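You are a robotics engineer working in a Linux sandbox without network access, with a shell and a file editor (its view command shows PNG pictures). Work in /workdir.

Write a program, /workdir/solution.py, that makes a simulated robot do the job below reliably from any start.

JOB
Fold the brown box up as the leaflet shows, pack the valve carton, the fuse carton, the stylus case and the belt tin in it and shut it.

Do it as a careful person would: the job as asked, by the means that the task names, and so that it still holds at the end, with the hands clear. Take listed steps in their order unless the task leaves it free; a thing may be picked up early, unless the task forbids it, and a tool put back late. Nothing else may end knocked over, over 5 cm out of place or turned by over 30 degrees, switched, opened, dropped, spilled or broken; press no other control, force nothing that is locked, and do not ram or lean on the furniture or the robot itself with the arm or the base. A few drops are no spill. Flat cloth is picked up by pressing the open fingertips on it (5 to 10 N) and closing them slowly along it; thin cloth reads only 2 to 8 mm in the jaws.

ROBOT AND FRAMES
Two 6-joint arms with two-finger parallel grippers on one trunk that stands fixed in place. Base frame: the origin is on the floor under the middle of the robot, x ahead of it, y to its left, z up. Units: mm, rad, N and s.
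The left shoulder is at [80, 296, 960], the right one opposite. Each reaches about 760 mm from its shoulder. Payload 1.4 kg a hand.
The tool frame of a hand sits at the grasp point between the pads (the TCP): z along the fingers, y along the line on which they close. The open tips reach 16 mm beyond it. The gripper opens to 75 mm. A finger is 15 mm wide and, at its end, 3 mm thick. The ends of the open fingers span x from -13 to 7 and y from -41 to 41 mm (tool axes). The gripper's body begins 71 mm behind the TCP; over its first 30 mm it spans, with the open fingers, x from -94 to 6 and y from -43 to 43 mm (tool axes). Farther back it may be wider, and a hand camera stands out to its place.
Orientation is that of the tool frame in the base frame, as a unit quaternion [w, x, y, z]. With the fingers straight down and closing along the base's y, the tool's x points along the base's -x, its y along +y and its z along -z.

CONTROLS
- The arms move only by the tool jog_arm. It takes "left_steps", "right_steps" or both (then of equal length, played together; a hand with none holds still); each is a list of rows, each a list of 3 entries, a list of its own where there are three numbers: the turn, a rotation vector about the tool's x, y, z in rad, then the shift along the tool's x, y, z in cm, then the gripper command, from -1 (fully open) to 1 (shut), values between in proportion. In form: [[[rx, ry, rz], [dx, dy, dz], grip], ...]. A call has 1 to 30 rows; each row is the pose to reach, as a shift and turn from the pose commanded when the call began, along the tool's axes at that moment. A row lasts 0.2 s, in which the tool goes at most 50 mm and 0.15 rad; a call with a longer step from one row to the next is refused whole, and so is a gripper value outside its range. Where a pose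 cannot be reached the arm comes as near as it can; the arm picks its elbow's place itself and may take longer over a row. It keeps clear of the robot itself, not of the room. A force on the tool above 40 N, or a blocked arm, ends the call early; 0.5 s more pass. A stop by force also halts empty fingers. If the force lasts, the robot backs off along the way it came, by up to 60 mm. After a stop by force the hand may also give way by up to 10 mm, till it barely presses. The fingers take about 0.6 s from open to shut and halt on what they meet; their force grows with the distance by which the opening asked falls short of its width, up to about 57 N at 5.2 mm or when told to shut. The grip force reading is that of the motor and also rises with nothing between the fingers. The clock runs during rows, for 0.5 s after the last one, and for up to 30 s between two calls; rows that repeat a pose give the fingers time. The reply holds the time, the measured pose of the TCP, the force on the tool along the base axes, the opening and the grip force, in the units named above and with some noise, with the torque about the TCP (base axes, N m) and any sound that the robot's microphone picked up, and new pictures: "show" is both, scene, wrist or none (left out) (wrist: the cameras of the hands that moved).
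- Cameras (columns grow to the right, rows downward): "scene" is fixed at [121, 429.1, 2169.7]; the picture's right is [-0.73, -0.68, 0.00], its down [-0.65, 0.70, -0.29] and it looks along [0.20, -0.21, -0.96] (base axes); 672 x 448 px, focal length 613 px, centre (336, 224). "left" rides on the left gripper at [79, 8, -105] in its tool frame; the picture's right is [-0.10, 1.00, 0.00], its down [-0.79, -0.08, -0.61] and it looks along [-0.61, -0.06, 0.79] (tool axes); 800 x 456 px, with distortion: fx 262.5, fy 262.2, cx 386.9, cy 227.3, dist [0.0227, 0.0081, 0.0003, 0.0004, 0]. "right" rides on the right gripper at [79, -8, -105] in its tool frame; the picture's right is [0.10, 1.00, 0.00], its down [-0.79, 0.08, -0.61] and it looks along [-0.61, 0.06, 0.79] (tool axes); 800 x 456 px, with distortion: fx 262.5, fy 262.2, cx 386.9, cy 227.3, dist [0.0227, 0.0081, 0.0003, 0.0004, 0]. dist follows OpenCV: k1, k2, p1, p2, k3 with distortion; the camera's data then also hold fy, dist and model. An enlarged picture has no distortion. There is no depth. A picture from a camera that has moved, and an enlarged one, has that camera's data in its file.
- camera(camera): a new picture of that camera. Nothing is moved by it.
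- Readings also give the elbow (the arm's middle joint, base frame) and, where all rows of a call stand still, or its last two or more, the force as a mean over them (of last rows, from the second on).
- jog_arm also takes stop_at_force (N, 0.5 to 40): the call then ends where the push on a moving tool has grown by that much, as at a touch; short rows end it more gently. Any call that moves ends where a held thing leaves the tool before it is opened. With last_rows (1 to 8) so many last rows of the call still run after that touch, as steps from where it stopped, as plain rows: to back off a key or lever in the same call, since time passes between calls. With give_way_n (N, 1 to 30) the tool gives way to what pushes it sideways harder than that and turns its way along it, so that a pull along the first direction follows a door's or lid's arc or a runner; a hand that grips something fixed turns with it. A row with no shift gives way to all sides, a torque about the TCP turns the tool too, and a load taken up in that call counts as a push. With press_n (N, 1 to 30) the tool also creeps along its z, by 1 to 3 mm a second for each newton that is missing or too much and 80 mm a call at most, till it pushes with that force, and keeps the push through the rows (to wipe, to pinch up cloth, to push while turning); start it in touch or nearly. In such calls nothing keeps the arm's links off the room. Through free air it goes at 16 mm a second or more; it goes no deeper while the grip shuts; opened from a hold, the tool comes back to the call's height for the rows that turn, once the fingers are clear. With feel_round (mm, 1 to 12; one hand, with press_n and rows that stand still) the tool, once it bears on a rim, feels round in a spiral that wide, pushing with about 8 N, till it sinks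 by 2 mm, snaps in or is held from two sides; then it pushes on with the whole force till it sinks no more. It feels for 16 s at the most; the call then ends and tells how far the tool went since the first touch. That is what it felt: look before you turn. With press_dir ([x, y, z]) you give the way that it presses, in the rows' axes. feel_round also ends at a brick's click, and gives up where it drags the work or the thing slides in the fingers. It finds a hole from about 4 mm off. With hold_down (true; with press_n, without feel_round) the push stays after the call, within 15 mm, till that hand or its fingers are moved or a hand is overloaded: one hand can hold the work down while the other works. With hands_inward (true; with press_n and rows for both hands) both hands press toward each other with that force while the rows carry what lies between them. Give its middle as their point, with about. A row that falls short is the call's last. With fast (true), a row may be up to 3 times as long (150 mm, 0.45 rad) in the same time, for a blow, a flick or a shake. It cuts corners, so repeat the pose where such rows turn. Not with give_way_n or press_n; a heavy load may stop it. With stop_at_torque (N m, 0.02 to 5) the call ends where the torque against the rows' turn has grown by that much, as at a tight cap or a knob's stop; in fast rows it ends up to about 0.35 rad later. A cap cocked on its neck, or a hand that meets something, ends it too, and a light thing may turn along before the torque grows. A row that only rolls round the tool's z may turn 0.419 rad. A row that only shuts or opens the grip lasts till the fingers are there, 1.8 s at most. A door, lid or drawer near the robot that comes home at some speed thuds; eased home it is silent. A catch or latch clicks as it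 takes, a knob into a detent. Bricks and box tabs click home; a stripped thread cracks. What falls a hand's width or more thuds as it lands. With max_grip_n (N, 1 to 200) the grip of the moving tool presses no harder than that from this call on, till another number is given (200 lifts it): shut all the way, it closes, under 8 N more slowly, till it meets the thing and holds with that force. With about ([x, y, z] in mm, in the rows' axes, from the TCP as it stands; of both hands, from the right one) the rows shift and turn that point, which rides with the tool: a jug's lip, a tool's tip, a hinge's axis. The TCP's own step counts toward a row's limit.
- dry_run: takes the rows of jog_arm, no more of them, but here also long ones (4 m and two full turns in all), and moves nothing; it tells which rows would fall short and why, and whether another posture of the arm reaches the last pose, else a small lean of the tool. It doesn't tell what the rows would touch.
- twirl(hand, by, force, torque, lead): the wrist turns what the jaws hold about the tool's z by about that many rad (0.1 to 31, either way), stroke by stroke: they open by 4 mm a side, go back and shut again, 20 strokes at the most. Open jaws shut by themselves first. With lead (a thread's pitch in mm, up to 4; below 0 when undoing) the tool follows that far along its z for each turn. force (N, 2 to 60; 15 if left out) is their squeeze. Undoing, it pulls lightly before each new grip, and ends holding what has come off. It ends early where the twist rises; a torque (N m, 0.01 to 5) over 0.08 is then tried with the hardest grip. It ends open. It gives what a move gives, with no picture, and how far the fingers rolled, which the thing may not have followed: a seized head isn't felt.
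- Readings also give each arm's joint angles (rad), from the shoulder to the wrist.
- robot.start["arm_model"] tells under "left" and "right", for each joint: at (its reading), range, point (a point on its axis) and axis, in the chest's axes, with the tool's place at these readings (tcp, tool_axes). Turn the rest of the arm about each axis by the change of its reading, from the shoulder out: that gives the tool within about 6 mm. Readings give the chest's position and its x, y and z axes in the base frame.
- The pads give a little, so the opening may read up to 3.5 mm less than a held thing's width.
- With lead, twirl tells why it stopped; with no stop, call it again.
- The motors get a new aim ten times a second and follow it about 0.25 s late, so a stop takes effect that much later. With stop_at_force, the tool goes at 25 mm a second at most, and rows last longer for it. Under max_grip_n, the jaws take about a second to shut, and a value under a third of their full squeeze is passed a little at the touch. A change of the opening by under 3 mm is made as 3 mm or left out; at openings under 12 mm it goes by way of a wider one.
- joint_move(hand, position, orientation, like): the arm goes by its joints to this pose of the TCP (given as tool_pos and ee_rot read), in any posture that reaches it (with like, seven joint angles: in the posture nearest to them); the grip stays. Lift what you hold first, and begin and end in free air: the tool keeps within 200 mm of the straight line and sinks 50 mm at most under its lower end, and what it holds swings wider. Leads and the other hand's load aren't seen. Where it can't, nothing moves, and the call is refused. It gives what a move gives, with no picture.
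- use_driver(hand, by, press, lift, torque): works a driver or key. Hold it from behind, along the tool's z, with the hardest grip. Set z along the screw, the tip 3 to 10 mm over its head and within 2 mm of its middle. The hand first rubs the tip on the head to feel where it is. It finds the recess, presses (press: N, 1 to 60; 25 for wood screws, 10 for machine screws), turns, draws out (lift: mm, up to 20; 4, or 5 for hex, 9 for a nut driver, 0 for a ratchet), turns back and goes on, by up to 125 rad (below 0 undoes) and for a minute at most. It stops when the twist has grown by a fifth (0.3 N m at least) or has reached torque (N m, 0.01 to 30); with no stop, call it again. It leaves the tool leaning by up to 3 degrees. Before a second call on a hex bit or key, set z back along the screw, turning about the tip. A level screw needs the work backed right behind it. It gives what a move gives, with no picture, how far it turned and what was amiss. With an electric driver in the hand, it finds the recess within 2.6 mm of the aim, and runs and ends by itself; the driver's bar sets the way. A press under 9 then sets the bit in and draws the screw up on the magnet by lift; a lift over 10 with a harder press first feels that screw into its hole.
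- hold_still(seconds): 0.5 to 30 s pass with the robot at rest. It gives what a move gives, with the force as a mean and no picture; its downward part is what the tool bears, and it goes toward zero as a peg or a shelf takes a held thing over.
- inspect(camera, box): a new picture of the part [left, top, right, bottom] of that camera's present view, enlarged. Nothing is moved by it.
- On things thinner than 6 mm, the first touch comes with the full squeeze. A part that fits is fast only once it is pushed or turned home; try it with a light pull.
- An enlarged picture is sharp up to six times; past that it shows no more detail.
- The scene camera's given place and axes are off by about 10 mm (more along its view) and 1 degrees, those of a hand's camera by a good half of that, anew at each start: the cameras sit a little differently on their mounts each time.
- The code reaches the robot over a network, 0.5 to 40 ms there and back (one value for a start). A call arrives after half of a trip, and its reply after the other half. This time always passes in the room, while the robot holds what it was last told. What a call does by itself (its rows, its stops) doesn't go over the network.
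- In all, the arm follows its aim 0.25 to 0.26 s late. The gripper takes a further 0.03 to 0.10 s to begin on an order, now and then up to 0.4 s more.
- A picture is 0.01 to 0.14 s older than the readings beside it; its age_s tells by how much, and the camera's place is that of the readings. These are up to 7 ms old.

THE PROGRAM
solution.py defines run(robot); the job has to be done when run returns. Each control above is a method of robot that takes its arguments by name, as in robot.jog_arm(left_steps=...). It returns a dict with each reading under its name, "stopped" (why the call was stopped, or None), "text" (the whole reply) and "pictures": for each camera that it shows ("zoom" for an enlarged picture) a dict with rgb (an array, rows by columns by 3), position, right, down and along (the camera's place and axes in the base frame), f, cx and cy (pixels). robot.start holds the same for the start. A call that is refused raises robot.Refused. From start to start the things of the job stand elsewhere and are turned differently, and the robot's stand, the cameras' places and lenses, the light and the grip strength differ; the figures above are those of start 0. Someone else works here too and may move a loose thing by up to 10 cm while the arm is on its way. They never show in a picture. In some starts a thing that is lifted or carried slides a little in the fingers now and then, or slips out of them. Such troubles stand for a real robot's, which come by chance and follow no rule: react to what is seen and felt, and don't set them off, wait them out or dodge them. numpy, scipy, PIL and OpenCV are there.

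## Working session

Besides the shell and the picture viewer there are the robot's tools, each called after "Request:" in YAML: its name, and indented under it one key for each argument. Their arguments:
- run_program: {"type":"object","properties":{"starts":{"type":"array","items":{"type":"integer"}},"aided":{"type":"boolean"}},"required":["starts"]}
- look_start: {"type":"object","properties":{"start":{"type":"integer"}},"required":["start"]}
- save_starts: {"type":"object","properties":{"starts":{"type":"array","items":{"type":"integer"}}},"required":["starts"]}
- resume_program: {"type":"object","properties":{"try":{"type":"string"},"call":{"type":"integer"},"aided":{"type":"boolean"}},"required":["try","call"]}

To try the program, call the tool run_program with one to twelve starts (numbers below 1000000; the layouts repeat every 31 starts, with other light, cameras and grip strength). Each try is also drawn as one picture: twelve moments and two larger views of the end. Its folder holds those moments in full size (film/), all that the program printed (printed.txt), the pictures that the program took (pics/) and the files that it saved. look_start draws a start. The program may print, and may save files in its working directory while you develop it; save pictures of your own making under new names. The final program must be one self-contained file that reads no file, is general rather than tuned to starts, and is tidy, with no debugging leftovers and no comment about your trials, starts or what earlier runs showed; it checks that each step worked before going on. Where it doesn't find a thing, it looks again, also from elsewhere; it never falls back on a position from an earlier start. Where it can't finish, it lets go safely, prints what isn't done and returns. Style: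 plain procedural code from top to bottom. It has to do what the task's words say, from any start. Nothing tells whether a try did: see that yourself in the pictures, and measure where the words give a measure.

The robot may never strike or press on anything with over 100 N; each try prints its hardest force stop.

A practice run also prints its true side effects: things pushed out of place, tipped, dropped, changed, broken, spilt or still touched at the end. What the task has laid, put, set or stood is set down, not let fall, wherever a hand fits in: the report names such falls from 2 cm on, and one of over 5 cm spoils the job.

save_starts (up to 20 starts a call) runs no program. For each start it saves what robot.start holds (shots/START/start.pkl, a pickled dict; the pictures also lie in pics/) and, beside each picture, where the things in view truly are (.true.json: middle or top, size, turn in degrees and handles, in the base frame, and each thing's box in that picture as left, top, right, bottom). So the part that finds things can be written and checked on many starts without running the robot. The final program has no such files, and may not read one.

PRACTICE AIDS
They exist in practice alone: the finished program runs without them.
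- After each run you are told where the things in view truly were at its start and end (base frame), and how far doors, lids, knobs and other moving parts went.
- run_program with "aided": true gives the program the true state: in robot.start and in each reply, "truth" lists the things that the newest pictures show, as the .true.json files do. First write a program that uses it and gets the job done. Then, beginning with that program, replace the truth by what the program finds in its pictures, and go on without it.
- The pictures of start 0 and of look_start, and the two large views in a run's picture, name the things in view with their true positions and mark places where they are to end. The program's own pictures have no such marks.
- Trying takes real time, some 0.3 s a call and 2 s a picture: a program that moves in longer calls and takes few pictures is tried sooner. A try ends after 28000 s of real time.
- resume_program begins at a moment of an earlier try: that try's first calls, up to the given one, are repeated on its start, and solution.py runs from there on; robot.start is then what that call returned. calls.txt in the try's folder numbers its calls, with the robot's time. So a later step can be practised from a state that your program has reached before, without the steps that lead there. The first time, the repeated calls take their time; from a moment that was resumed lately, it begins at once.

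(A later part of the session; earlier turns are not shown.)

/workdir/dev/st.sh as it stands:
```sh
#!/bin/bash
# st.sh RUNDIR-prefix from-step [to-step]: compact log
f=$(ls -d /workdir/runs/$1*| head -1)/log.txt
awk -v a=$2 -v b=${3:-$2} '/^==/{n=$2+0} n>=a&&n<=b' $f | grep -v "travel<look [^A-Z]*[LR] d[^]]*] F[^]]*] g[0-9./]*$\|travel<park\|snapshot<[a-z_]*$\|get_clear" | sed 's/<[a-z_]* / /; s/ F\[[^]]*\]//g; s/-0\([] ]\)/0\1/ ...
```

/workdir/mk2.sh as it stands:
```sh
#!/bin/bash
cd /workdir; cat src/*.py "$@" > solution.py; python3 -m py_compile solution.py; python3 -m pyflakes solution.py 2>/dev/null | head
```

Request:
resume_program:
  try: "091_start55"
  call: 379
  aided: true

```text
start 55: the program ran to its end; ended at 967 s after 23 calls; force stops 0; side effects: none; picture: runs/097_start55/film.png
truly, at the start (base frame, mm): brown box middle [513.0, 82.0, 741.0], turned 11.0 degrees; valve carton middle [443.0, -376.0, 762.0], turned 5.0 degrees; brown box inside top [513.0, 83.0, 743.0], turned 11.0 degrees; fuse carton middle [470.0, -306.0, 762.0], turned -11.0 degrees; stylus case middle [437.0, -235.0, 760.0], turned 11.0 degrees; belt tin middle [469.0, -161.0, 759.0], turned -2.0 degrees; brown box left side middle [394.0, 59.0, 741.0], turned to 0.0 degrees (shut 90.0, open 0.0); brown box left back ear middle [377.0, 150.0, 741.0], turned to 0.0 degrees (shut 90.0, open 0.0); brown box left front ear middle [413.0, -35.0, 741.0], turned to -0.0 degrees (shut 90.0, open 0.0); brown box left lid wing middle [370.0, 242.0, 741.0], turned to 0.0 degrees (shut 90.0, open 0.0); brown box back wall middle [495.0, 173.0, 741.0], turned to -0.0 degrees (shut 90.0, open 0.0); brown box front wall middle [531.0, -10.0, 741.0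], turned to -0.0 degrees (shut 90.0, open 0.0); brown box wall top middle [536.0, -37.0, 741.0], turned to -0.0 degrees (shut 90.0, open 0.0); brown box lid middle [478.0, 260.0, 741.0], turned to -0.0 degrees (shut 90.0, open 0.0); brown box inner wall middle [541.0, -63.0, 741.0], turned to -0.0 degrees (shut 90.0, open 0.0); brown box lid flap middle [463.0, 342.0, 741.0], turned to 0.0 degrees (shut 90.0, open 0.0)
truly, at the end (base frame, mm): brown box middle [496.0, 155.0, 742.0], turned 31.0 degrees; valve carton middle [443.0, -376.0, 762.0], turned 5.0 degrees; brown box inside top [495.0, 156.0, 743.0], turned 31.0 degrees; fuse carton middle [470.0, -306.0, 762.0], turned -11.0 degrees; stylus case middle [437.0, -235.0, 760.0], turned 11.0 degrees; belt tin middle [469.0, -161.0, 759.0], turned -2.0 degrees; brown box lid flap middle [362.0, 374.0, 758.0], turned to 54.2 degrees (shut 90.0, open 0.0); brown box left lid wing middle [322.0, 265.0, 760.0], turned to 93.3 degrees (shut 90.0, open 0.0); brown box lid middle [402.0, 310.0, 742.0], turned to 0.1 degrees (shut 90.0, open 0.0); brown box right lid wing middle [477.0, 359.0, 760.0], turned to 95.2 degrees (shut 90.0, open 0.0); brown box left back ear middle [398.0, 179.0, 766.0], turned to 77.6 degrees (shut 90.0, open 0.0); order board middle [456.0, -261.0, 745.0], turned -2.0 degrees; brown box back wall middle [447.0, 234.0, 742.0], turned to -0.0 degrees (shut 90.0, open 0.0); brown box right back ear middle [519.0, 253.0, 766.0], turned to 77.2 degrees (shut 90.0, open 0.0); brown box left side middle [413.0, 104.0, 766.0], turned to 88.8 degrees (shut 90.0, open 0.0); brown box right side middle [579.0, 205.0, 766.0], turned to 88.8 degrees (shut 90.0, open 0.0)
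truly, parts that move: brown box left side turns from 90 (shut) to 0 (open) degrees: 0 at the start, 0 to 88.8 on the way, 88.8 at the end; brown box left back ear turns from 90 (shut) to 0 (open) degrees: 0 at the start, 0 to 77.8 on the way, 77.6 at the end; brown box left front ear turns from 90 (shut) to 0 (open) degrees: -0 at the start, -0 to -0 on the way, -0 at the end; brown box left lid wing turns from 90 (shut) to 0 (open) degrees: 0 at the start, 0 to 93.3 on the way, 93.3 at the end; brown box back wall turns from 90 (shut) to 0 (open) degrees: -0 at the start, -0 to -0 on the way, -0 at the end; brown box front wall turns from 90 (shut) to 0 (open) degrees: -0 at the start, -0 to -0 on the way, -0 at the end; brown box wall top turns from 90 (shut) to 0 (open) degrees: -0 at the start, -0 to 81.7 on the way, 81.7 at the end; brown box lid turns from 90 (shut) to 0 (open) degrees: -0 at the start, -0 to 2.4 on the way, 0.1 at the end
9:22 real 37s cpu 3s
```

Request:
resume_program:
  try: "090_start6"
  call: 64
  aided: true

```text
start 6: the program ran to its end; ended at 343 s after 56 calls; force stops 0; side effects: none; picture: runs/098_start6/film.png
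truly, at the start (base frame, mm): brown box middle [475.0, 269.0, 741.0], turned -13.0 degrees; valve carton middle [328.0, -46.0, 762.0], turned -86.0 degrees; brown box inside top [475.0, 271.0, 743.0], turned -13.0 degrees; fuse carton middle [397.0, -74.0, 762.0], turned -101.0 degrees; stylus case middle [469.0, -42.0, 760.0], turned -80.0 degrees; belt tin middle [542.0, -75.0, 759.0], turned -92.0 degrees; brown box left side middle [357.0, 297.0, 741.0], turned to 0.0 degrees (shut 90.0, open 0.0); brown box left front ear middle [336.0, 204.0, 741.0], turned to -0.0 degrees (shut 90.0, open 0.0); brown box left back ear middle [379.0, 387.0, 741.0], turned to 0.0 degrees (shut 90.0, open 0.0); brown box front wall middle [454.0, 178.0, 741.0], turned to -0.0 degrees (shut 90.0, open 0.0); brown box wall top middle [448.0, 152.0, 741.0], turned to -0.0 degrees (shut 90.0, open 0.0); brown box back wall middle [496.0, 360.0, 741.0], turned to -0.0 degrees (shut 90.0, open 0.0); brown box inner wall middle [441.0, 126.0, 741.0], turned to -0.0 degrees (shut 90.0, open 0.0); brown box left lid wing middle [409.0, 474.0, 741.0], turned to 0.0 degrees (shut 90.0, open 0.0); brown box lid middle [516.0, 446.0, 741.0], turned to -0.0 degrees (shut 90.0, open 0.0); brown box right side middle [592.0, 242.0, 741.0], turned to 0.0 degrees (shut 90.0, open 0.0)
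truly, at the end (base frame, mm): brown box middle [349.0, 301.0, 741.0], turned -22.0 degrees; valve carton middle [328.0, -46.0, 762.0], turned -86.0 degrees; brown box inside top [350.0, 303.0, 743.0], turned -22.0 degrees; fuse carton middle [397.0, -74.0, 762.0], turned -101.0 degrees; stylus case middle [469.0, -42.0, 760.0], turned -80.0 degrees; belt tin middle [542.0, -75.0, 759.0], turned -92.0 degrees; brown box left side middle [254.0, 339.0, 765.0], turned to 75.5 degrees (shut 90.0, open 0.0); brown box left back ear middle [288.0, 426.0, 765.0], turned to -1.2 degrees (shut 90.0, open 0.0); brown box left front ear middle [218.0, 251.0, 765.0], turned to -1.0 degrees (shut 90.0, open 0.0); brown box back wall middle [384.0, 388.0, 742.0], turned to 0.0 degrees (shut 90.0, open 0.0); brown box left lid wing middle [315.0, 513.0, 742.0], turned to 0.2 degrees (shut 90.0, open 0.0); brown box front wall middle [315.0, 215.0, 742.0], turned to 0.2 degrees (shut 90.0, open 0.0); brown box wall top middle [305.0, 189.0, 742.0], turned to -0.0 degrees (shut 90.0, open 0.0); brown box lid middle [416.0, 470.0, 742.0], turned to -0.0 degrees (shut 90.0, open 0.0); brown box right side middle [444.0, 264.0, 765.0], turned to 77.9 degrees (shut 90.0, open 0.0); brown box right back ear middle [478.0, 350.0, 765.0], turned to -1.0 degrees (shut 90.0, open 0.0)
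truly, parts that move: brown box left side turns from 90 (shut) to 0 (open) degrees: 0 at the start, 0 to 76.7 on the way, 75.5 at the end; brown box left front ear turns from 90 (shut) to 0 (open) degrees: -0 at the start, -1.3 to -0 on the way, -1 at the end; brown box left back ear turns from 90 (shut) to 0 (open) degrees: 0 at the start, -1.3 to 0 on the way, -1.2 at the end; brown box front wall turns from 90 (shut) to 0 (open) degrees: -0 at the start, -0 to 0.5 on the way, 0.2 at the end; brown box wall top turns from 90 (shut) to 0 (open) degrees: -0 at the start, -0 to -0 on the way, -0 at the end; brown box back wall turns from 90 (shut) to 0 (open) degrees: -0 at the start, -0.5 to 0.1 on the way, 0 at the end; brown box inner wall turns from 90 (shut) to 0 (open) degrees: -0 at the start, -0 to -0 on the way, -0 at the end; brown box left lid wing turns from 90 (shut) to 0 (open) degrees: 0 at the start, 0 to 0.2 on the way, 0.2 at the end
2:55 real 106s cpu 6s
```

Request:
resume_program:
  try: "091_start45"
  call: 421
  aided: true

```text
start 45: the program ran to its end; ended at 1114 s after 26 calls; force stops 1, the hardest at 40 N; side effects: none; picture: runs/099_start45/film.png
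truly, at the start (base frame, mm): brown box middle [387.0, 265.0, 741.0], turned -10.0 degrees; valve carton middle [322.0, -25.0, 762.0], turned -101.0 degrees; brown box inside top [387.0, 267.0, 743.0], turned -10.0 degrees; fuse carton middle [382.0, -69.0, 762.0], turned -116.0 degrees; stylus case middle [459.0, -56.0, 760.0], turned -95.0 degrees; belt tin middle [522.0, -106.0, 759.0], turned -107.0 degrees; brown box front wall middle [370.0, 173.0, 741.0], turned to -0.0 degrees (shut 90.0, open 0.0); brown box wall top middle [365.0, 146.0, 741.0], turned to -0.0 degrees (shut 90.0, open 0.0); brown box inner wall middle [361.0, 120.0, 741.0], turned to -0.0 degrees (shut 90.0, open 0.0); brown box left front ear middle [251.0, 193.0, 741.0], turned to -0.0 degrees (shut 90.0, open 0.0); brown box left side middle [268.0, 286.0, 741.0], turned to 0.0 degrees (shut 90.0, open 0.0); brown box right front ear middle [489.0, 150.0, 741.0], turned to -0.0 degrees (shut 90.0, open 0.0); brown box back wall middle [404.0, 357.0, 741.0], turned to -0.0 degrees (shut 90.0, open 0.0); brown box right side middle [506.0, 243.0, 741.0], turned to 0.0 degrees (shut 90.0, open 0.0); brown box left back ear middle [285.0, 378.0, 741.0], turned to 0.0 degrees (shut 90.0, open 0.0); brown box right back ear middle [522.0, 335.0, 741.0], turned to 0.0 degrees (shut 90.0, open 0.0)
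truly, at the end (base frame, mm): brown box middle [348.0, 170.0, 741.0], turned -2.0 degrees; valve carton middle [322.0, -25.0, 762.0], turned -101.0 degrees; brown box inside top [349.0, 172.0, 743.0], turned -2.0 degrees; fuse carton middle [382.0, -69.0, 762.0], turned -116.0 degrees; stylus case middle [459.0, -56.0, 760.0], turned -95.0 degrees; belt tin middle [522.0, -106.0, 759.0], turned -107.0 degrees; brown box lid flap middle [356.0, 361.0, 882.0], turned to 53.3 degrees (shut 90.0, open 0.0); brown box left lid wing middle [263.0, 315.0, 829.0], turned to 91.2 degrees (shut 90.0, open 0.0); brown box lid middle [355.0, 323.0, 815.0], turned to 16.7 degrees (shut 90.0, open 0.0); brown box left back ear middle [281.0, 242.0, 766.0], turned to 83.2 degrees (shut 90.0, open 0.0); brown box right lid wing middle [445.0, 307.0, 829.0], turned to 92.4 degrees (shut 90.0, open 0.0); brown box back wall middle [352.0, 260.0, 754.0], turned to 31.7 degrees (shut 90.0, open 0.0); brown box left side middle [252.0, 174.0, 766.0], turned to 88.8 degrees (shut 90.0, open 0.0); brown box right back ear middle [421.0, 236.0, 766.0], turned to 83.2 degrees (shut 90.0, open 0.0); brown box left front ear middle [278.0, 107.0, 766.0], turned to 89.6 degrees (shut 90.0, open 0.0); brown box wall top middle [346.0, 104.0, 790.0], turned to 80.1 degrees (shut 90.0, open 0.0)
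truly, parts that move: brown box front wall turns from 90 (shut) to 0 (open) degrees: -0 at the start, -2.6 to 91.2 on the way, 89.5 at the end; brown box wall top turns from 90 (shut) to 0 (open) degrees: -0 at the start, -0.1 to 97.2 on the way, 80.1 at the end; brown box inner wall turns from 90 (shut) to 0 (open) degrees: -0 at the start, -0 to 107.2 on the way, 98.9 at the end; brown box left front ear turns from 90 (shut) to 0 (open) degrees: -0 at the start, -1.5 to 140.6 on the way, 89.6 at the end; brown box left side turns from 90 (shut) to 0 (open) degrees: 0 at the start, 0 to 135.6 on the way, 88.8 at the end; brown box right front ear turns from 90 (shut) to 0 (open) degrees: -0 at the start, -4 to 135 on the way, 89.6 at the end; brown box back wall turns from 90 (shut) to 0 (open) degrees: -0 at the start, -0.8 to 86 on the way, 31.7 at the end; brown box right side turns from 90 (shut) to 0 (open) degrees: 0 at the start, 0 to 138.3 on the way, 88.8 at the end
10:25 real 662s cpu 6s
```

Request:
resume_program:
  try: "091_start47"
  call: 241
  aided: true

```text
start 47: the program ran to its end; ended at 674 s after 37 calls; force stops 0; side effects: none; picture: runs/100_start47/film.png
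truly, at the start (base frame, mm): brown box middle [441.0, 135.0, 741.0], turned 15.0 degrees; valve carton middle [369.0, -139.0, 762.0], turned -86.0 degrees; brown box inside top [440.0, 137.0, 743.0], turned 15.0 degrees; fuse carton middle [438.0, -166.0, 762.0], turned -101.0 degrees; stylus case middle [510.0, -134.0, 760.0], turned -80.0 degrees; belt tin middle [584.0, -167.0, 759.0], turned -92.0 degrees; brown box left side middle [324.0, 104.0, 741.0], turned to 0.0 degrees (shut 90.0, open 0.0); brown box left back ear middle [300.0, 193.0, 741.0], turned to 0.0 degrees (shut 90.0, open 0.0); brown box left front ear middle [349.0, 12.0, 741.0], turned to -0.0 degrees (shut 90.0, open 0.0); brown box back wall middle [416.0, 225.0, 741.0], turned to -0.0 degrees (shut 90.0, open 0.0); brown box left lid wing middle [286.0, 284.0, 741.0], turned to 0.0 degrees (shut 90.0, open 0.0); brown box front wall middle [465.0, 45.0, 741.0], turned to -0.0 degrees (shut 90.0, open 0.0); brown box wall top middle [472.0, 19.0, 741.0], turned to -0.0 degrees (shut 90.0, open 0.0); brown box lid middle [393.0, 310.0, 741.0], turned to -0.0 degrees (shut 90.0, open 0.0); brown box inner wall middle [479.0, -7.0, 741.0], turned to -0.0 degrees (shut 90.0, open 0.0); brown box right side middle [557.0, 167.0, 741.0], turned to 0.0 degrees (shut 90.0, open 0.0)
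truly, at the end (base frame, mm): brown box middle [395.0, 152.0, 742.0], turned -10.0 degrees; valve carton middle [369.0, -139.0, 762.0], turned -86.0 degrees; brown box inside top [396.0, 154.0, 743.0], turned -10.0 degrees; fuse carton middle [438.0, -166.0, 762.0], turned -101.0 degrees; stylus case middle [510.0, -134.0, 760.0], turned -80.0 degrees; belt tin middle [584.0, -167.0, 759.0], turned -92.0 degrees; brown box left lid wing middle [338.0, 349.0, 759.0], turned to 96.7 degrees (shut 90.0, open 0.0); brown box left back ear middle [338.0, 234.0, 766.0], turned to 78.0 degrees (shut 90.0, open 0.0); brown box left side middle [300.0, 168.0, 766.0], turned to 88.8 degrees (shut 90.0, open 0.0); brown box lid middle [426.0, 331.0, 741.0], turned to 0.0 degrees (shut 90.0, open 0.0); brown box lid flap middle [440.0, 413.0, 742.0], turned to 0.5 degrees (shut 90.0, open 0.0); brown box back wall middle [411.0, 244.0, 742.0], turned to -0.1 degrees (shut 90.0, open 0.0); brown box right back ear middle [477.0, 211.0, 766.0], turned to 77.6 degrees (shut 90.0, open 0.0); brown box left front ear middle [318.0, 98.0, 766.0], turned to 89.6 degrees (shut 90.0, open 0.0); brown box wall top middle [384.0, 87.0, 790.0], turned to 82.2 degrees (shut 90.0, open 0.0); brown box right lid wing middle [535.0, 315.0, 742.0], turned to 1.1 degrees (shut 90.0, open 0.0)
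truly, parts that move: brown box left side turns from 90 (shut) to 0 (open) degrees: 0 at the start, 0 to 135.9 on the way, 88.8 at the end; brown box left back ear turns from 90 (shut) to 0 (open) degrees: 0 at the start, -1.8 to 140 on the way, 78 at the end; brown box left front ear turns from 90 (shut) to 0 (open) degrees: -0 at the start, -1.8 to 139.4 on the way, 89.6 at the end; brown box back wall turns from 90 (shut) to 0 (open) degrees: -0 at the start, -0.6 to 1.8 on the way, -0.1 at the end; brown box left lid wing turns from 90 (shut) to 0 (open) degrees: 0 at the start, 0 to 172 on the way, 96.7 at the end; brown box front wall turns from 90 (shut) to 0 (open) degrees: -0 at the start, -4.5 to 91.3 on the way, 89.4 at the end; brown box wall top turns from 90 (shut) to 0 (open) degrees: -0 at the start, -0.1 to 97 on the way, 82.2 at the end; brown box lid turns from 90 (shut) to 0 (open) degrees: -0 at the start, -0.5 to 0.7 on the way, 0 at the end
7:36 real 459s cpu 6s
```

```bash
cd /workdir; for r in 097 098 099 100; do dev/st.sh $r 0 20 | grep "pry\|LOOK\|press_wall\|work_front\|!!\|set_jaws" | cut -c1-90 | head -16; done
```

```text
#382 pry L d[-6 3 -3] g71.8/14
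#383 pry L d[-6 8 -2] g65.5/21 brown[497 161 742 31 0]
#384 pry L d[-6 9 1] g74 FL12
#386 pry L d[-2 5 -2] g70.7/10
#387 pry L d[-3 10 -1] g61.8/12 brown[495 163 742 31 0] FL16
#388 pry L d[-3 11 1] g74 brown[498 157 742 32 0] FL33
   LOOK [494 160 32] err [-4 2 0]
#394 set_jaws L d[-2 -3 3] g2.2/44
#398 set_jaws L d[-4 -1 0] g30 FL54
   LOOK [491 158 32] err [-4 2 1]
   !! 9:22 real 37s cpu 3s
#67 pry L d[-1 -1 -2] g64.0/11
#68 pry L d[7 -3 1] g74 RS4
#70 pry L d[-1 -2 -1] g64.4/12
#71 pry L d[6 -2 1] g74 RS10
   LOOK [370 291 -17] err [2 -3 1]
#77 pry L d[-1 -1 -1] g61.4/8
#78 pry L d[10 -2 2] g74 brown[362 294 741 -18 0]
#80 pry L d[-3 -2 -2] g55.4/10
#81 pry L d[10 1 2] g74 brown[358 295 741 -19 0] RS12
   LOOK [361 294 -19] err [2 -3 0]
#87 pry L d[-3 -1 -2] g63.0/7
#88 pry L d[8 -2 1] g74 brown[349 299 741 -20 0] RS19
   LOOK [351 297 -20] err [1 -3 0] RS15/19
#94 pry L d[-1 -2 -2] g57.4/6
#95 pry L d[7 -4 1] g74 brown[339 303 741 -21 0] RS28
   LOOK [342 301 -21] err [3 -3 0] RS21/28
#424 set_jaws L d[-3 -1 -2] g2.0/57
#426 set_jaws L d[1 -2 1] g29 brown[351 160 742 -3 0]
   LOOK [352 156 -2] err [1 -6 1] FL51/54
#432 set_jaws L d[1 -1 0] g8.7/57 brown[351 162 742 -3 1]
#433 work_front_wall L d[1 -1 0] g8.5/57 brown[358 220 810 0 86] IW107 WT73 BW86 LID18 LB8
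#434 work_front_wall L d[-2 -1 0] g8.5/57 brown[349 163 742 -2 1] LB83 RB83 BW33
#435 work_front_wall L d[-1 7 -2] g12.4/57 brown[349 170 741 -2 0] IW103 WT77
#436 work_front_wall L d[-1 2 1] g24 
#437 set_jaws L d[-1 1 1] g30 
   LOOK [350 165 -2] err [1 -6 0] RB77/83 IW99/103
#443 press_wall_top R d[-4 -2 -10] g0.0/44
#444 press_wall_top R d[-4 0 0] g0.0/44
#445 press_wall_top R d[0 1 -3] g0.0/43 WT80 IW99
#446 press_wall_top R d[-1 1 2] g0.0/44
   !! 10:25 real 662s cpu 6s
#245 pry L d[-4 -1 -3] g63.2/12 brown[400 149 742 -17 0]
#246 pry L d[-10 -1 -1] g74 brown[402 148 742 -17 0] LW11
#248 pry L d[-5 0 -3] g59.2/9
#249 pry L d[-15 0 0] g74 brown[403 146 742 -18 0] LW28
   LOOK [402 147 -18] err [-2 0 0]
#255 set_jaws L d[2 1 1] g2.0/55
#260 set_jaws L d[1 0 1] g29 LW65
   LOOK [397 151 -10] err [-2 0 0]
   LOOK [394 153 -10] err [-1 -1 0]
   !! 7:36 real 459s cpu 6s
```

```bash
cd /workdir && ./mk2.sh dev/hooks.py && wc -l solution.py src/*.py && python3 -c "import ast;ast.parse(open('solution.py').read())" && cat src/z_run.py
```

```text
  2172 solution.py
   219 src/a_kin.py
   224 src/b_move.py
   274 src/c_box.py
   236 src/d_survey.py
   242 src/e_plan.py
   448 src/f_fold.py
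   126 src/g_things.py
   147 src/h_pack.py
    96 src/i_shut.py
    86 src/z_run.py
  4270 total
# ---------------------------------------------------------------- the job

def begin(robot):
    S.robot, S.reading, S.heard, S.adrift, S.carrying = robot, robot.start, '', set(), None
    S.errors = {hand: np.zeros(15) for hand in HANDS}
    S.first_joints = {hand: read_joints(hand) for hand in HANDS}
    S.command, S.joints, S.aim, S.lag = {}, {}, {}, {}
    for hand in HANDS:
        take_over(hand, OPEN)
    S.angles, S.farthest, S.places, S.packed, S.failed_grips = dict(FLAT), 520, {}, {}, []


def get_clear():
    """Lets go of whatever the hands hold or press on, and takes them out of the way."""
    try:
        if S.carrying is not None and opening('right') > 15:
            carry_to(S.carrying, 80)
            set_down(S.carrying)
    except Setback as setback:
        print(f'While putting a thing back: {setback}')
    S.carrying = None
    for hand in ('right', 'left'):
        T = S.aim[hand].pose
        for goal in (backed_out(T, 50), shift([10, 0, 50]) @ T, shift([40, 0, 25]) @ T):
            try:
                move(hand, [way(S.aim[hand].pose, min(OPEN, opening(hand) + 22), rows=4)], frame=WORLD)
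                move(hand, [way(eased(hand, goal), stride=15)], frame=WORLD)
                park(hand)
                break
            except Setback as setback:
                print(f'While getting clear: {setback}')


def look_after_setback(step, *arguments):
    """Looks at the box with an open mind about the panels that the step was moving."""
    if step is roll_front_wall:
        look_at_front_wall()
    elif step in (shut_lid, press_home):
        look_at_lid()
    elif step is not survey:
        moving = {fold_ears: EARS, raise_front_wall: ['front wall'], raise_back_wall: ['back wall', 'lid']}.get(step, arguments)
        look(doubtful={name: (0, 100) for name in moving if name in PANELS})


def attempt(what, step, *arguments):
    """Tries a step until it reports that it is done; after a setback the hands get clear and the box is looked at anew."""
    shaken = False
    for _ in range(12):
        try:
            if shaken:
                look_after_setback(step, *arguments)
            shaken = False
            if step(*arguments):
                return True
        except Setback as setback:
            print(f'While trying to {what}: {setback}')
            get_clear()
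            shaken = True
    return False


def run(robot):
    begin(robot)
    steps = [('find the box and measure the arms', survey),
             ('fold the left side up', fold_flap, 'left side'),
             ('fold the right side up', fold_flap, 'right side'),
             ('fold the ears in', fold_ears),
             ('raise the front wall', raise_front_wall),
             ('roll the front wall over the ears', roll_front_wall),
             ('lock the tabs', lock_tabs),
             ('fold the left wing', flatten_wing, 'left lid wing'),
             ('fold the right wing', flatten_wing, 'right lid wing'),
             ("fold the lid's flap", fold_flap, 'lid flap'),
             ('raise the back wall', raise_back_wall),
             *[(f'pack the {name}', pack, name) for name in THINGS],
             ('shut the lid', shut_lid),
             ('press the lid and the tabs home', press_home)]
    for index, (what, step, *arguments) in enumerate(steps):
        if not attempt(what, step, *arguments):
            get_clear()
            print('Not done: ' + '; '.join(what for what, *_ in steps[index:]) + '.')
            return
    for hand in HANDS:
        park(hand)
```

Request:
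run_program:
  starts: [62,69,71,81,83,88,91,92,76,99]
  aided: true

```text
start 62: the program ran to its end; ended at 1659 s after 707 calls; force stops 1, the hardest at 40 N; side effects: none; picture: runs/101_start62/film.png
truly, at the start (base frame, mm): brown box middle [519.0, 294.0, 741.0], turned 29.0 degrees; valve carton middle [431.0, -19.0, 762.0], turned -90.0 degrees; brown box inside top [519.0, 296.0, 743.0], turned 29.0 degrees; fuse carton middle [498.0, -51.0, 762.0], turned -105.0 degrees; stylus case middle [571.0, -24.0, 760.0], turned -84.0 degrees; belt tin middle [642.0, -61.0, 759.0], turned -96.0 degrees; brown box left side middle [414.0, 236.0, 741.0], turned to 0.0 degrees (shut 90.0, open 0.0); brown box left back ear middle [369.0, 317.0, 741.0], turned to 0.0 degrees (shut 90.0, open 0.0); brown box left front ear middle [460.0, 153.0, 741.0], turned to -0.0 degrees (shut 90.0, open 0.0); brown box left lid wing middle [334.0, 402.0, 741.0], turned to 0.0 degrees (shut 90.0, open 0.0); order board middle [544.0, -41.0, 745.0], turned -96.0 degrees; brown box back wall middle [474.0, 376.0, 741.0], turned to -0.0 degrees (shut 90.0, open 0.0); brown box lid middle [432.0, 453.0, 741.0], turned to -0.0 degrees (shut 90.0, open 0.0); brown box front wall middle [565.0, 213.0, 741.0], turned to -0.0 degrees (shut 90.0, open 0.0); brown box wall top middle [578.0, 189.0, 741.0], turned to -0.0 degrees (shut 90.0, open 0.0); brown box inner wall middle [591.0, 165.0, 741.0], turned to -0.0 degrees (shut 90.0, open 0.0)
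truly, at the end (base frame, mm): brown box middle [413.0, 148.0, 741.0], turned -10.0 degrees; valve carton middle [362.0, 176.0, 755.0], turned -101.0 degrees; brown box inside top [413.0, 150.0, 743.0], turned -10.0 degrees; fuse carton middle [471.0, 160.0, 755.0], turned -100.0 degrees; stylus case middle [571.0, -24.0, 760.0], turned -84.0 degrees; belt tin middle [642.0, -61.0, 759.0], turned -96.0 degrees; brown box left lid wing middle [349.0, 303.0, 828.0], turned to 93.7 degrees (shut 90.0, open 0.0); brown box lid flap middle [447.0, 335.0, 881.0], turned to 54.1 degrees (shut 90.0, open 0.0); brown box lid middle [440.0, 298.0, 814.0], turned to 18.6 degrees (shut 90.0, open 0.0); brown box left back ear middle [356.0, 228.0, 766.0], turned to 83.1 degrees (shut 90.0, open 0.0); brown box left side middle [317.0, 165.0, 766.0], turned to 89.0 degrees (shut 90.0, open 0.0); brown box back wall middle [429.0, 236.0, 754.0], turned to 30.3 degrees (shut 90.0, open 0.0); brown box right lid wing middle [527.0, 270.0, 828.0], turned to 94.0 degrees (shut 90.0, open 0.0); brown box left front ear middle [334.0, 95.0, 766.0], turned to 89.6 degrees (shut 90.0, open 0.0); brown box right back ear middle [494.0, 203.0, 766.0], turned to 83.2 degrees (shut 90.0, open 0.0); brown box wall top middle [401.0, 83.0, 790.0], turned to 85.8 degrees (shut 90.0, open 0.0)
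truly, parts that move: brown box left side turns from 90 (shut) to 0 (open) degrees: 0 at the start, 0 to 136 on the way, 89 at the end; brown box left back ear turns from 90 (shut) to 0 (open) degrees: 0 at the start, -1.9 to 140.2 on the way, 83.1 at the end; brown box left front ear turns from 90 (shut) to 0 (open) degrees: -0 at the start, -1.9 to 139.3 on the way, 89.6 at the end; brown box left lid wing turns from 90 (shut) to 0 (open) degrees: 0 at the start, 0 to 169.9 on the way, 93.7 at the end; brown box back wall turns from 90 (shut) to 0 (open) degrees: -0 at the start, -1 to 84.4 on the way, 30.3 at the end; brown box lid turns from 90 (shut) to 0 (open) degrees: -0 at the start, -0.3 to 19.6 on the way, 18.6 at the end; brown box front wall turns from 90 (shut) to 0 (open) degrees: -0 at the start, -1.7 to 91.1 on the way, 89.4 at the end; brown box wall top turns from 90 (shut) to 0 (open) degrees: -0 at the start, -0.1 to 97.2 on the way, 85.8 at the end
While trying to fold the right side up: a move ended early: stopped in row 9 (left hand): the force on the tool passed its limit at 40 N (the readings are from after the stop); the commanded pose is now the measured one
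While trying to fold the left wing: the left hand did not get hold of the left lid wing
While trying to fold the left wing: the left hand did not get hold of the left lid wing
While trying to fold the left wing: the left hand did not get hold of the left lid wing
While trying to fold the left wing: the left hand did not get hold of the left lid wing
While trying to fold the left wing: the left hand did not get hold of the left lid wing
While trying to pack the stylus case: the stylus case lies where the hand cannot take it
While trying to pack the stylus case: the stylus case lies where the hand cannot take it
While trying to pack the stylus case: the stylus case lies where the hand cannot take it
While trying to pack the stylus case: the stylus case lies where the hand cannot take it
While trying to pack the stylus case: the stylus case lies where the hand cannot take it
While trying to pack the stylus case: the stylus case lies where the hand cannot take it
While trying to pack the stylus case: the stylus case lies where the hand cannot take it
While trying to pack the stylus case: the stylus case lies where the hand cannot take it
While trying to pack the stylus case: the stylus case lies where the hand cannot take it
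While trying to pack the stylus case: the stylus case lies where the hand cannot take it
While trying to pack the stylus case: the stylus case lies where the hand cannot take it
While trying to pack the stylus case: the stylus case lies where the hand cannot take it
Not done: pack the stylus case; pack the belt tin; shut the lid; press the lid and the tabs home.
0:37 1:33 2:72 3:59 4:29 5:47 6:4 7:125 8:83 9:24 10:33 11:24 12:22 13:109 FAILED real 1309s cpu 154s

start 69: the program ran to its end; ended at 1224 s after 484 calls; force stops 0; side effects: none; picture: runs/101_start69/film.png
truly, at the start (base frame, mm): brown box middle [497.0, 162.0, 741.0], turned 1.0 degrees; valve carton middle [595.0, -106.0, 762.0], turned 97.0 degrees; brown box inside top [497.0, 164.0, 743.0], turned 1.0 degrees; fuse carton middle [525.0, -82.0, 762.0], turned 82.0 degrees; stylus case middle [455.0, -118.0, 760.0], turned 103.0 degrees; belt tin middle [380.0, -89.0, 759.0], turned 91.0 degrees; brown box left side middle [377.0, 159.0, 741.0], turned to 0.0 degrees (shut 90.0, open 0.0); brown box left front ear middle [379.0, 64.0, 741.0], turned to -0.0 degrees (shut 90.0, open 0.0); brown box left back ear middle [375.0, 251.0, 741.0], turned to 0.0 degrees (shut 90.0, open 0.0); brown box front wall middle [500.0, 69.0, 741.0], turned to -0.0 degrees (shut 90.0, open 0.0); brown box wall top middle [500.0, 41.0, 741.0], turned to -0.0 degrees (shut 90.0, open 0.0); brown box inner wall middle [501.0, 14.0, 741.0], turned to 0.0 degrees (shut 90.0, open 0.0); brown box back wall middle [495.0, 255.0, 741.0], turned to -0.0 degrees (shut 90.0, open 0.0); brown box left lid wing middle [383.0, 343.0, 741.0], turned to 0.0 degrees (shut 90.0, open 0.0); order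 board middle [480.0, -97.0, 745.0], turned 91.0 degrees; brown box lid middle [493.0, 343.0, 741.0], turned to -0.0 degrees (shut 90.0, open 0.0)
truly, at the end (base frame, mm): brown box middle [422.0, 94.0, 741.0], turned -11.0 degrees; brown box left back ear middle [366.0, 172.0, 766.0], turned to 89.4 degrees (shut 90.0, open 0.0); brown box left lid wing middle [334.0, 116.0, 768.0], turned to 95.6 degrees (shut 90.0, open 0.0); brown box left side middle [327.0, 112.0, 766.0], turned to 89.7 degrees (shut 90.0, open 0.0); brown box back wall middle [435.0, 163.0, 766.0], turned to 87.6 degrees (shut 90.0, open 0.0); brown box lid middle [423.0, 101.0, 786.0], turned to 95.4 degrees (shut 90.0, open 0.0); putty tin middle [570.0, -325.0, 757.0], turned -100.0 degrees; brown box wall top middle [410.0, 29.0, 790.0], turned to 86.4 degrees (shut 90.0, open 0.0); order board middle [480.0, -97.0, 745.0], turned 91.0 degrees; brown box lid flap middle [411.0, 38.0, 763.0], turned to 84.3 degrees (shut 90.0, open 0.0); brown box inner wall middle [410.0, 33.0, 766.0], turned to 92.7 degrees (shut 90.0, open 0.0); brown box front wall middle [409.0, 26.0, 766.0], turned to 89.4 degrees (shut 90.0, open 0.0)
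truly, parts that move: brown box left side turns from 90 (shut) to 0 (open) degrees: 0 at the start, 0 to 136.5 on the way, 89.7 at the end; brown box left front ear turns from 90 (shut) to 0 (open) degrees: -0 at the start, -2 to 139.9 on the way, 89.6 at the end; brown box left back ear turns from 90 (shut) to 0 (open) degrees: 0 at the start, -2.1 to 139.2 on the way, 89.4 at the end; brown box front wall turns from 90 (shut) to 0 (open) degrees: -0 at the start, -4.3 to 91.3 on the way, 89.4 at the end; brown box wall top turns from 90 (shut) to 0 (open) degrees: -0 at the start, -0.1 to 97.5 on the way, 86.4 at the end; brown box inner wall turns from 90 (shut) to 0 (open) degrees: 0 at the start, 0 to 106.2 on the way, 92.7 at the end; brown box back wall turns from 90 (shut) to 0 (open) degrees: -0 at the start, -0.6 to 90.6 on the way, 87.6 at the end; brown box left lid wing turns from 90 (shut) to 0 (open) degrees: 0 at the start, 0 to 172 on the way, 95.6 at the end
0:37 1:35 2:41 3:59 4:32 5:47 6:4 7:36 8:62 9:24 10:25 11:24 12:12 13:12 14:12 15:15 16:6 real 1070s cpu 114s

start 71: the program ran to its end; ended at 1286 s after 485 calls; force stops 0; side effects: none; picture: runs/101_start71/film.png
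truly, at the start (base frame, mm): brown box middle [482.0, 141.0, 741.0], turned -2.0 degrees; valve carton middle [364.0, -198.0, 762.0], turned -78.0 degrees; brown box inside top [482.0, 143.0, 743.0], turned -2.0 degrees; fuse carton middle [436.0, -216.0, 762.0], turned -93.0 degrees; stylus case middle [502.0, -175.0, 760.0], turned -72.0 degrees; belt tin middle [580.0, -197.0, 759.0], turned -84.0 degrees; brown box left front ear middle [359.0, 50.0, 741.0], turned to -0.0 degrees (shut 90.0, open 0.0); brown box left side middle [362.0, 145.0, 741.0], turned to 0.0 degrees (shut 90.0, open 0.0); brown box left back ear middle [365.0, 238.0, 741.0], turned to 0.0 degrees (shut 90.0, open 0.0); brown box front wall middle [479.0, 48.0, 741.0], turned to -0.0 degrees (shut 90.0, open 0.0); brown box wall top middle [478.0, 21.0, 741.0], turned to -0.0 degrees (shut 90.0, open 0.0); brown box inner wall middle [478.0, -6.0, 741.0], turned to -0.0 degrees (shut 90.0, open 0.0); brown box back wall middle [485.0, 235.0, 741.0], turned to -0.0 degrees (shut 90.0, open 0.0); order board middle [479.0, -197.0, 745.0], turned -84.0 degrees; brown box left lid wing middle [378.0, 329.0, 741.0], turned to 0.0 degrees (shut 90.0, open 0.0); brown box right front ear middle [600.0, 43.0, 741.0], turned to -0.0 degrees (shut 90.0, open 0.0)
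truly, at the end (base frame, mm): brown box middle [381.0, 68.0, 741.0], turned -9.0 degrees; brown box inside top [381.0, 69.0, 743.0], turned -9.0 degrees; brown box left back ear middle [323.0, 144.0, 766.0], turned to 89.4 degrees (shut 90.0, open 0.0); brown box back wall middle [393.0, 137.0, 766.0], turned to 87.6 degrees (shut 90.0, open 0.0); brown box left lid wing middle [292.0, 88.0, 768.0], turned to 93.3 degrees (shut 90.0, open 0.0); brown box left side middle [286.0, 83.0, 766.0], turned to 89.7 degrees (shut 90.0, open 0.0); order board middle [479.0, -197.0, 745.0], turned -84.0 degrees; brown box lid middle [382.0, 75.0, 786.0], turned to 95.4 degrees (shut 90.0, open 0.0); putty tin middle [570.0, -425.0, 757.0], turned -100.0 degrees; brown box left front ear middle [304.0, 14.0, 766.0], turned to 89.6 degrees (shut 90.0, open 0.0); brown box wall top middle [370.0, 3.0, 789.0], turned to 92.6 degrees (shut 90.0, open 0.0); brown box lid flap middle [372.0, 11.0, 763.0], turned to 84.2 degrees (shut 90.0, open 0.0); brown box inner wall middle [371.0, 6.0, 766.0], turned to 86.6 degrees (shut 90.0, open 0.0); brown box front wall middle [370.0, -1.0, 766.0], turned to 89.4 degrees (shut 90.0, open 0.0); brown box right side middle [476.0, 52.0, 766.0], turned to 89.8 degrees (shut 90.0, open 0.0)
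truly, parts that move: brown box left front ear turns from 90 (shut) to 0 (open) degrees: -0 at the start, -2 to 139.8 on the way, 89.6 at the end; brown box left side turns from 90 (shut) to 0 (open) degrees: 0 at the start, 0 to 136.2 on the way, 89.7 at the end; brown box left back ear turns from 90 (shut) to 0 (open) degrees: 0 at the start, -2 to 139.4 on the way, 89.4 at the end; brown box front wall turns from 90 (shut) to 0 (open) degrees: -0 at the start, -5.8 to 91.3 on the way, 89.4 at the end; brown box wall top turns from 90 (shut) to 0 (open) degrees: -0 at the start, -0.1 to 97.3 on the way, 92.6 at the end; brown box inner wall turns from 90 (shut) to 0 (open) degrees: -0 at the start, -0 to 108.9 on the way, 86.6 at the end; brown box back wall turns from 90 (shut) to 0 (open) degrees: -0 at the start, -0.7 to 90.5 on the way, 87.6 at the end; brown box left lid wing turns from 90 (shut) to 0 (open) degrees: 0 at the start, 0 to 170.1 on the way, 93.3 at the end
0:37 1:28 2:33 3:59 4:32 5:48 6:4 7:35 8:75 9:25 10:25 11:14 12:23 13:12 14:13 15:15 16:6 real 1146s cpu 142s

start 81: the program ran to its end; ended at 1398 s after 562 calls; force stops 0; side effects: none; picture: runs/101_start81/film.png
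truly, at the start (base frame, mm): brown box middle [379.0, 262.0, 741.0], turned 21.0 degrees; valve carton middle [489.0, -73.0, 762.0], turned 98.0 degrees; brown box inside top [379.0, 264.0, 743.0], turned 21.0 degrees; fuse carton middle [418.0, -51.0, 762.0], turned 83.0 degrees; stylus case middle [350.0, -88.0, 760.0], turned 104.0 degrees; belt tin middle [274.0, -61.0, 759.0], turned 92.0 degrees; brown box left side middle [267.0, 219.0, 741.0], turned to 0.0 degrees (shut 90.0, open 0.0); brown box left front ear middle [301.0, 130.0, 741.0], turned to -0.0 degrees (shut 90.0, open 0.0); brown box front wall middle [413.0, 175.0, 741.0], turned to -0.0 degrees (shut 90.0, open 0.0); brown box wall top middle [423.0, 150.0, 741.0], turned to -0.0 degrees (shut 90.0, open 0.0); brown box left back ear middle [233.0, 305.0, 741.0], turned to 0.0 degrees (shut 90.0, open 0.0); brown box back wall middle [346.0, 349.0, 741.0], turned to -0.0 degrees (shut 90.0, open 0.0); brown box inner wall middle [433.0, 125.0, 741.0], turned to -0.0 degrees (shut 90.0, open 0.0); brown box right side middle [492.0, 306.0, 741.0], turned to 0.0 degrees (shut 90.0, open 0.0); brown box right front ear middle [526.0, 217.0, 741.0], turned to -0.0 degrees (shut 90.0, open 0.0); putty tin middle [470.0, -275.0, 757.0], turned -100.0 degrees
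truly, at the end (base frame, mm): brown box middle [376.0, 138.0, 741.0], turned -11.0 degrees; brown box inside top [376.0, 139.0, 743.0], turned -11.0 degrees; brown box left lid wing middle [287.0, 160.0, 769.0], turned to 92.3 degrees (shut 90.0, open 0.0); brown box back wall middle [389.0, 206.0, 766.0], turned to 87.5 degrees (shut 90.0, open 0.0); brown box left side middle [281.0, 156.0, 766.0], turned to 89.6 degrees (shut 90.0, open 0.0); brown box lid middle [377.0, 144.0, 787.0], turned to 94.9 degrees (shut 90.0, open 0.0); putty tin middle [470.0, -275.0, 757.0], turned -100.0 degrees; brown box left front ear middle [297.0, 86.0, 766.0], turned to 89.6 degrees (shut 90.0, open 0.0); brown box wall top middle [363.0, 73.0, 790.0], turned to 84.0 degrees (shut 90.0, open 0.0); brown box lid flap middle [365.0, 81.0, 764.0], turned to 84.8 degrees (shut 90.0, open 0.0); brown box inner wall middle [364.0, 76.0, 767.0], turned to 95.1 degrees (shut 90.0, open 0.0); brown box front wall middle [362.0, 69.0, 766.0], turned to 89.4 degrees (shut 90.0, open 0.0); brown box right side middle [471.0, 119.0, 766.0], turned to 89.6 degrees (shut 90.0, open 0.0); record brush middle [565.0, -275.0, 759.0], turned -8.0 degrees; order board middle [374.0, -67.0, 745.0], turned 92.0 degrees; wooden case middle [575.0, -440.0, 755.0], turned -90.0 degrees
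truly, parts that move: brown box left side turns from 90 (shut) to 0 (open) degrees: 0 at the start, 0 to 136.7 on the way, 89.6 at the end; brown box left front ear turns from 90 (shut) to 0 (open) degrees: -0 at the start, -2.4 to 139.6 on the way, 89.6 at the end; brown box front wall turns from 90 (shut) to 0 (open) degrees: -0 at the start, -3.3 to 91.2 on the way, 89.4 at the end; brown box wall top turns from 90 (shut) to 0 (open) degrees: -0 at the start, -0.1 to 97.5 on the way, 84 at the end; brown box left back ear turns from 90 (shut) to 0 (open) degrees: 0 at the start, -2.5 to 139.7 on the way, 89.4 at the end; brown box back wall turns from 90 (shut) to 0 (open) degrees: -0 at the start, -0.8 to 90.5 on the way, 87.5 at the end; brown box inner wall turns from 90 (shut) to 0 (open) degrees: -0 at the start, -0 to 106.1 on the way, 95.1 at the end; brown box right side turns from 90 (shut) to 0 (open) degrees: 0 at the start, 0 to 137.7 on the way, 89.6 at the end
While trying to fold the left side up: the left hand did not get hold of the left side
While trying to roll the front wall over the ears: there is no room for the next step
While trying to fold the left wing: the left hand did not get hold of the left lid wing
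0:37 1:54 2:36 3:59 4:34 5:96 6:4 7:61 8:46 9:24 10:25 11:24 12:12 13:12 14:16 15:15 16:6 real 1214s cpu 163s

start 83: the program ran to its end; ended at 1348 s after 541 calls; force stops 2, the hardest at 40 N; side effects: none; picture: runs/101_start83/film.png
truly, at the start (base frame, mm): brown box middle [483.0, 174.0, 741.0], turned 13.0 degrees; valve carton middle [644.0, -190.0, 762.0], turned 106.0 degrees; brown box inside top [482.0, 176.0, 743.0], turned 13.0 degrees; fuse carton middle [571.0, -177.0, 762.0], turned 90.0 degrees; stylus case middle [508.0, -223.0, 760.0], turned 112.0 degrees; belt tin middle [429.0, -206.0, 759.0], turned 99.0 degrees; brown box left front ear middle [387.0, 54.0, 741.0], turned to -0.0 degrees (shut 90.0, open 0.0); brown box left side middle [365.0, 147.0, 741.0], turned to -0.0 degrees (shut 90.0, open 0.0); brown box left back ear middle [344.0, 237.0, 741.0], turned to 0.0 degrees (shut 90.0, open 0.0); brown box front wall middle [504.0, 84.0, 741.0], turned to -0.0 degrees (shut 90.0, open 0.0); brown box wall top middle [510.0, 57.0, 741.0], turned to -0.0 degrees (shut 90.0, open 0.0); brown box inner wall middle [516.0, 31.0, 741.0], turned to -0.0 degrees (shut 90.0, open 0.0); brown box left lid wing middle [333.0, 329.0, 741.0], turned to 0.0 degrees (shut 90.0, open 0.0); brown box back wall middle [461.0, 265.0, 741.0], turned to -0.0 degrees (shut 90.0, open 0.0); putty tin middle [620.0, -375.0, 757.0], turned -100.0 degrees; brown box lid middle [441.0, 351.0, 741.0], turned to -0.0 degrees (shut 90.0, open 0.0)
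truly, at the end (base frame, mm): brown box middle [437.0, 4.0, 741.0], turned -12.0 degrees; brown box inside top [438.0, 5.0, 743.0], turned -12.0 degrees; brown box left back ear middle [383.0, 82.0, 766.0], turned to 89.4 degrees (shut 90.0, open 0.0); brown box wall top middle [424.0, -61.0, 790.0], turned to 83.5 degrees (shut 90.0, open 0.0); order board middle [529.0, -199.0, 745.0], turned 99.0 degrees; brown box front wall middle [423.0, -64.0, 766.0], turned to 89.4 degrees (shut 90.0, open 0.0); brown box inner wall middle [425.0, -57.0, 767.0], turned to 95.6 degrees (shut 90.0, open 0.0); brown box lid flap middle [426.0, -53.0, 764.0], turned to 84.5 degrees (shut 90.0, open 0.0); brown box left lid wing middle [348.0, 27.0, 768.0], turned to 89.3 degrees (shut 90.0, open 0.0); brown box left side middle [343.0, 23.0, 766.0], turned to 89.8 degrees (shut 90.0, open 0.0); brown box back wall middle [452.0, 72.0, 766.0], turned to 87.6 degrees (shut 90.0, open 0.0); putty tin middle [620.0, -375.0, 757.0], turned -100.0 degrees
truly, parts that move: brown box left front ear turns from 90 (shut) to 0 (open) degrees: -0 at the start, -2.3 to 139.8 on the way, 89.6 at the end; brown box left side turns from 90 (shut) to 0 (open) degrees: -0 at the start, -0 to 136.6 on the way, 89.8 at the end; brown box left back ear turns from 90 (shut) to 0 (open) degrees: 0 at the start, -2.3 to 139.8 on the way, 89.4 at the end; brown box front wall turns from 90 (shut) to 0 (open) degrees: -0 at the start, -3.5 to 91.1 on the way, 89.4 at the end; brown box wall top turns from 90 (shut) to 0 (open) degrees: -0 at the start, -0.1 to 97.2 on the way, 83.5 at the end; brown box inner wall turns from 90 (shut) to 0 (open) degrees: -0 at the start, -0 to 105.6 on the way,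 95.6 at the end; brown box left lid wing turns from 90 (shut) to 0 (open) degrees: 0 at the start, 0 to 167.6 on the way, 89.3 at the end; brown box back wall turns from 90 (shut) to 0 (open) degrees: -0 at the start, -1.3 to 90.5 on the way, 87.6 at the end
While trying to fold the right side up: a move ended early: stopped in row 14 (left hand): the force on the tool passed its limit at 40 N (the readings are from after the stop); the commanded pose is now the measured one
While trying to fold the left wing: the left hand did not get hold of the left lid wing
While trying to fold the left wing: a move ended early: stopped in row 19 (left hand): the force on the tool passed its limit at 40 N (the readings are from after the stop); the commanded pose is now the measured one
0:37 1:34 2:58 3:51 4:30 5:48 6:4 7:75 8:62 9:32 10:25 11:26 12:12 13:12 14:13 15:15 16:6 real 1147s cpu 115s

start 88: the program ran to its end; ended at 1428 s after 562 calls; force stops 0; side effects: none; picture: runs/101_start88/film.png
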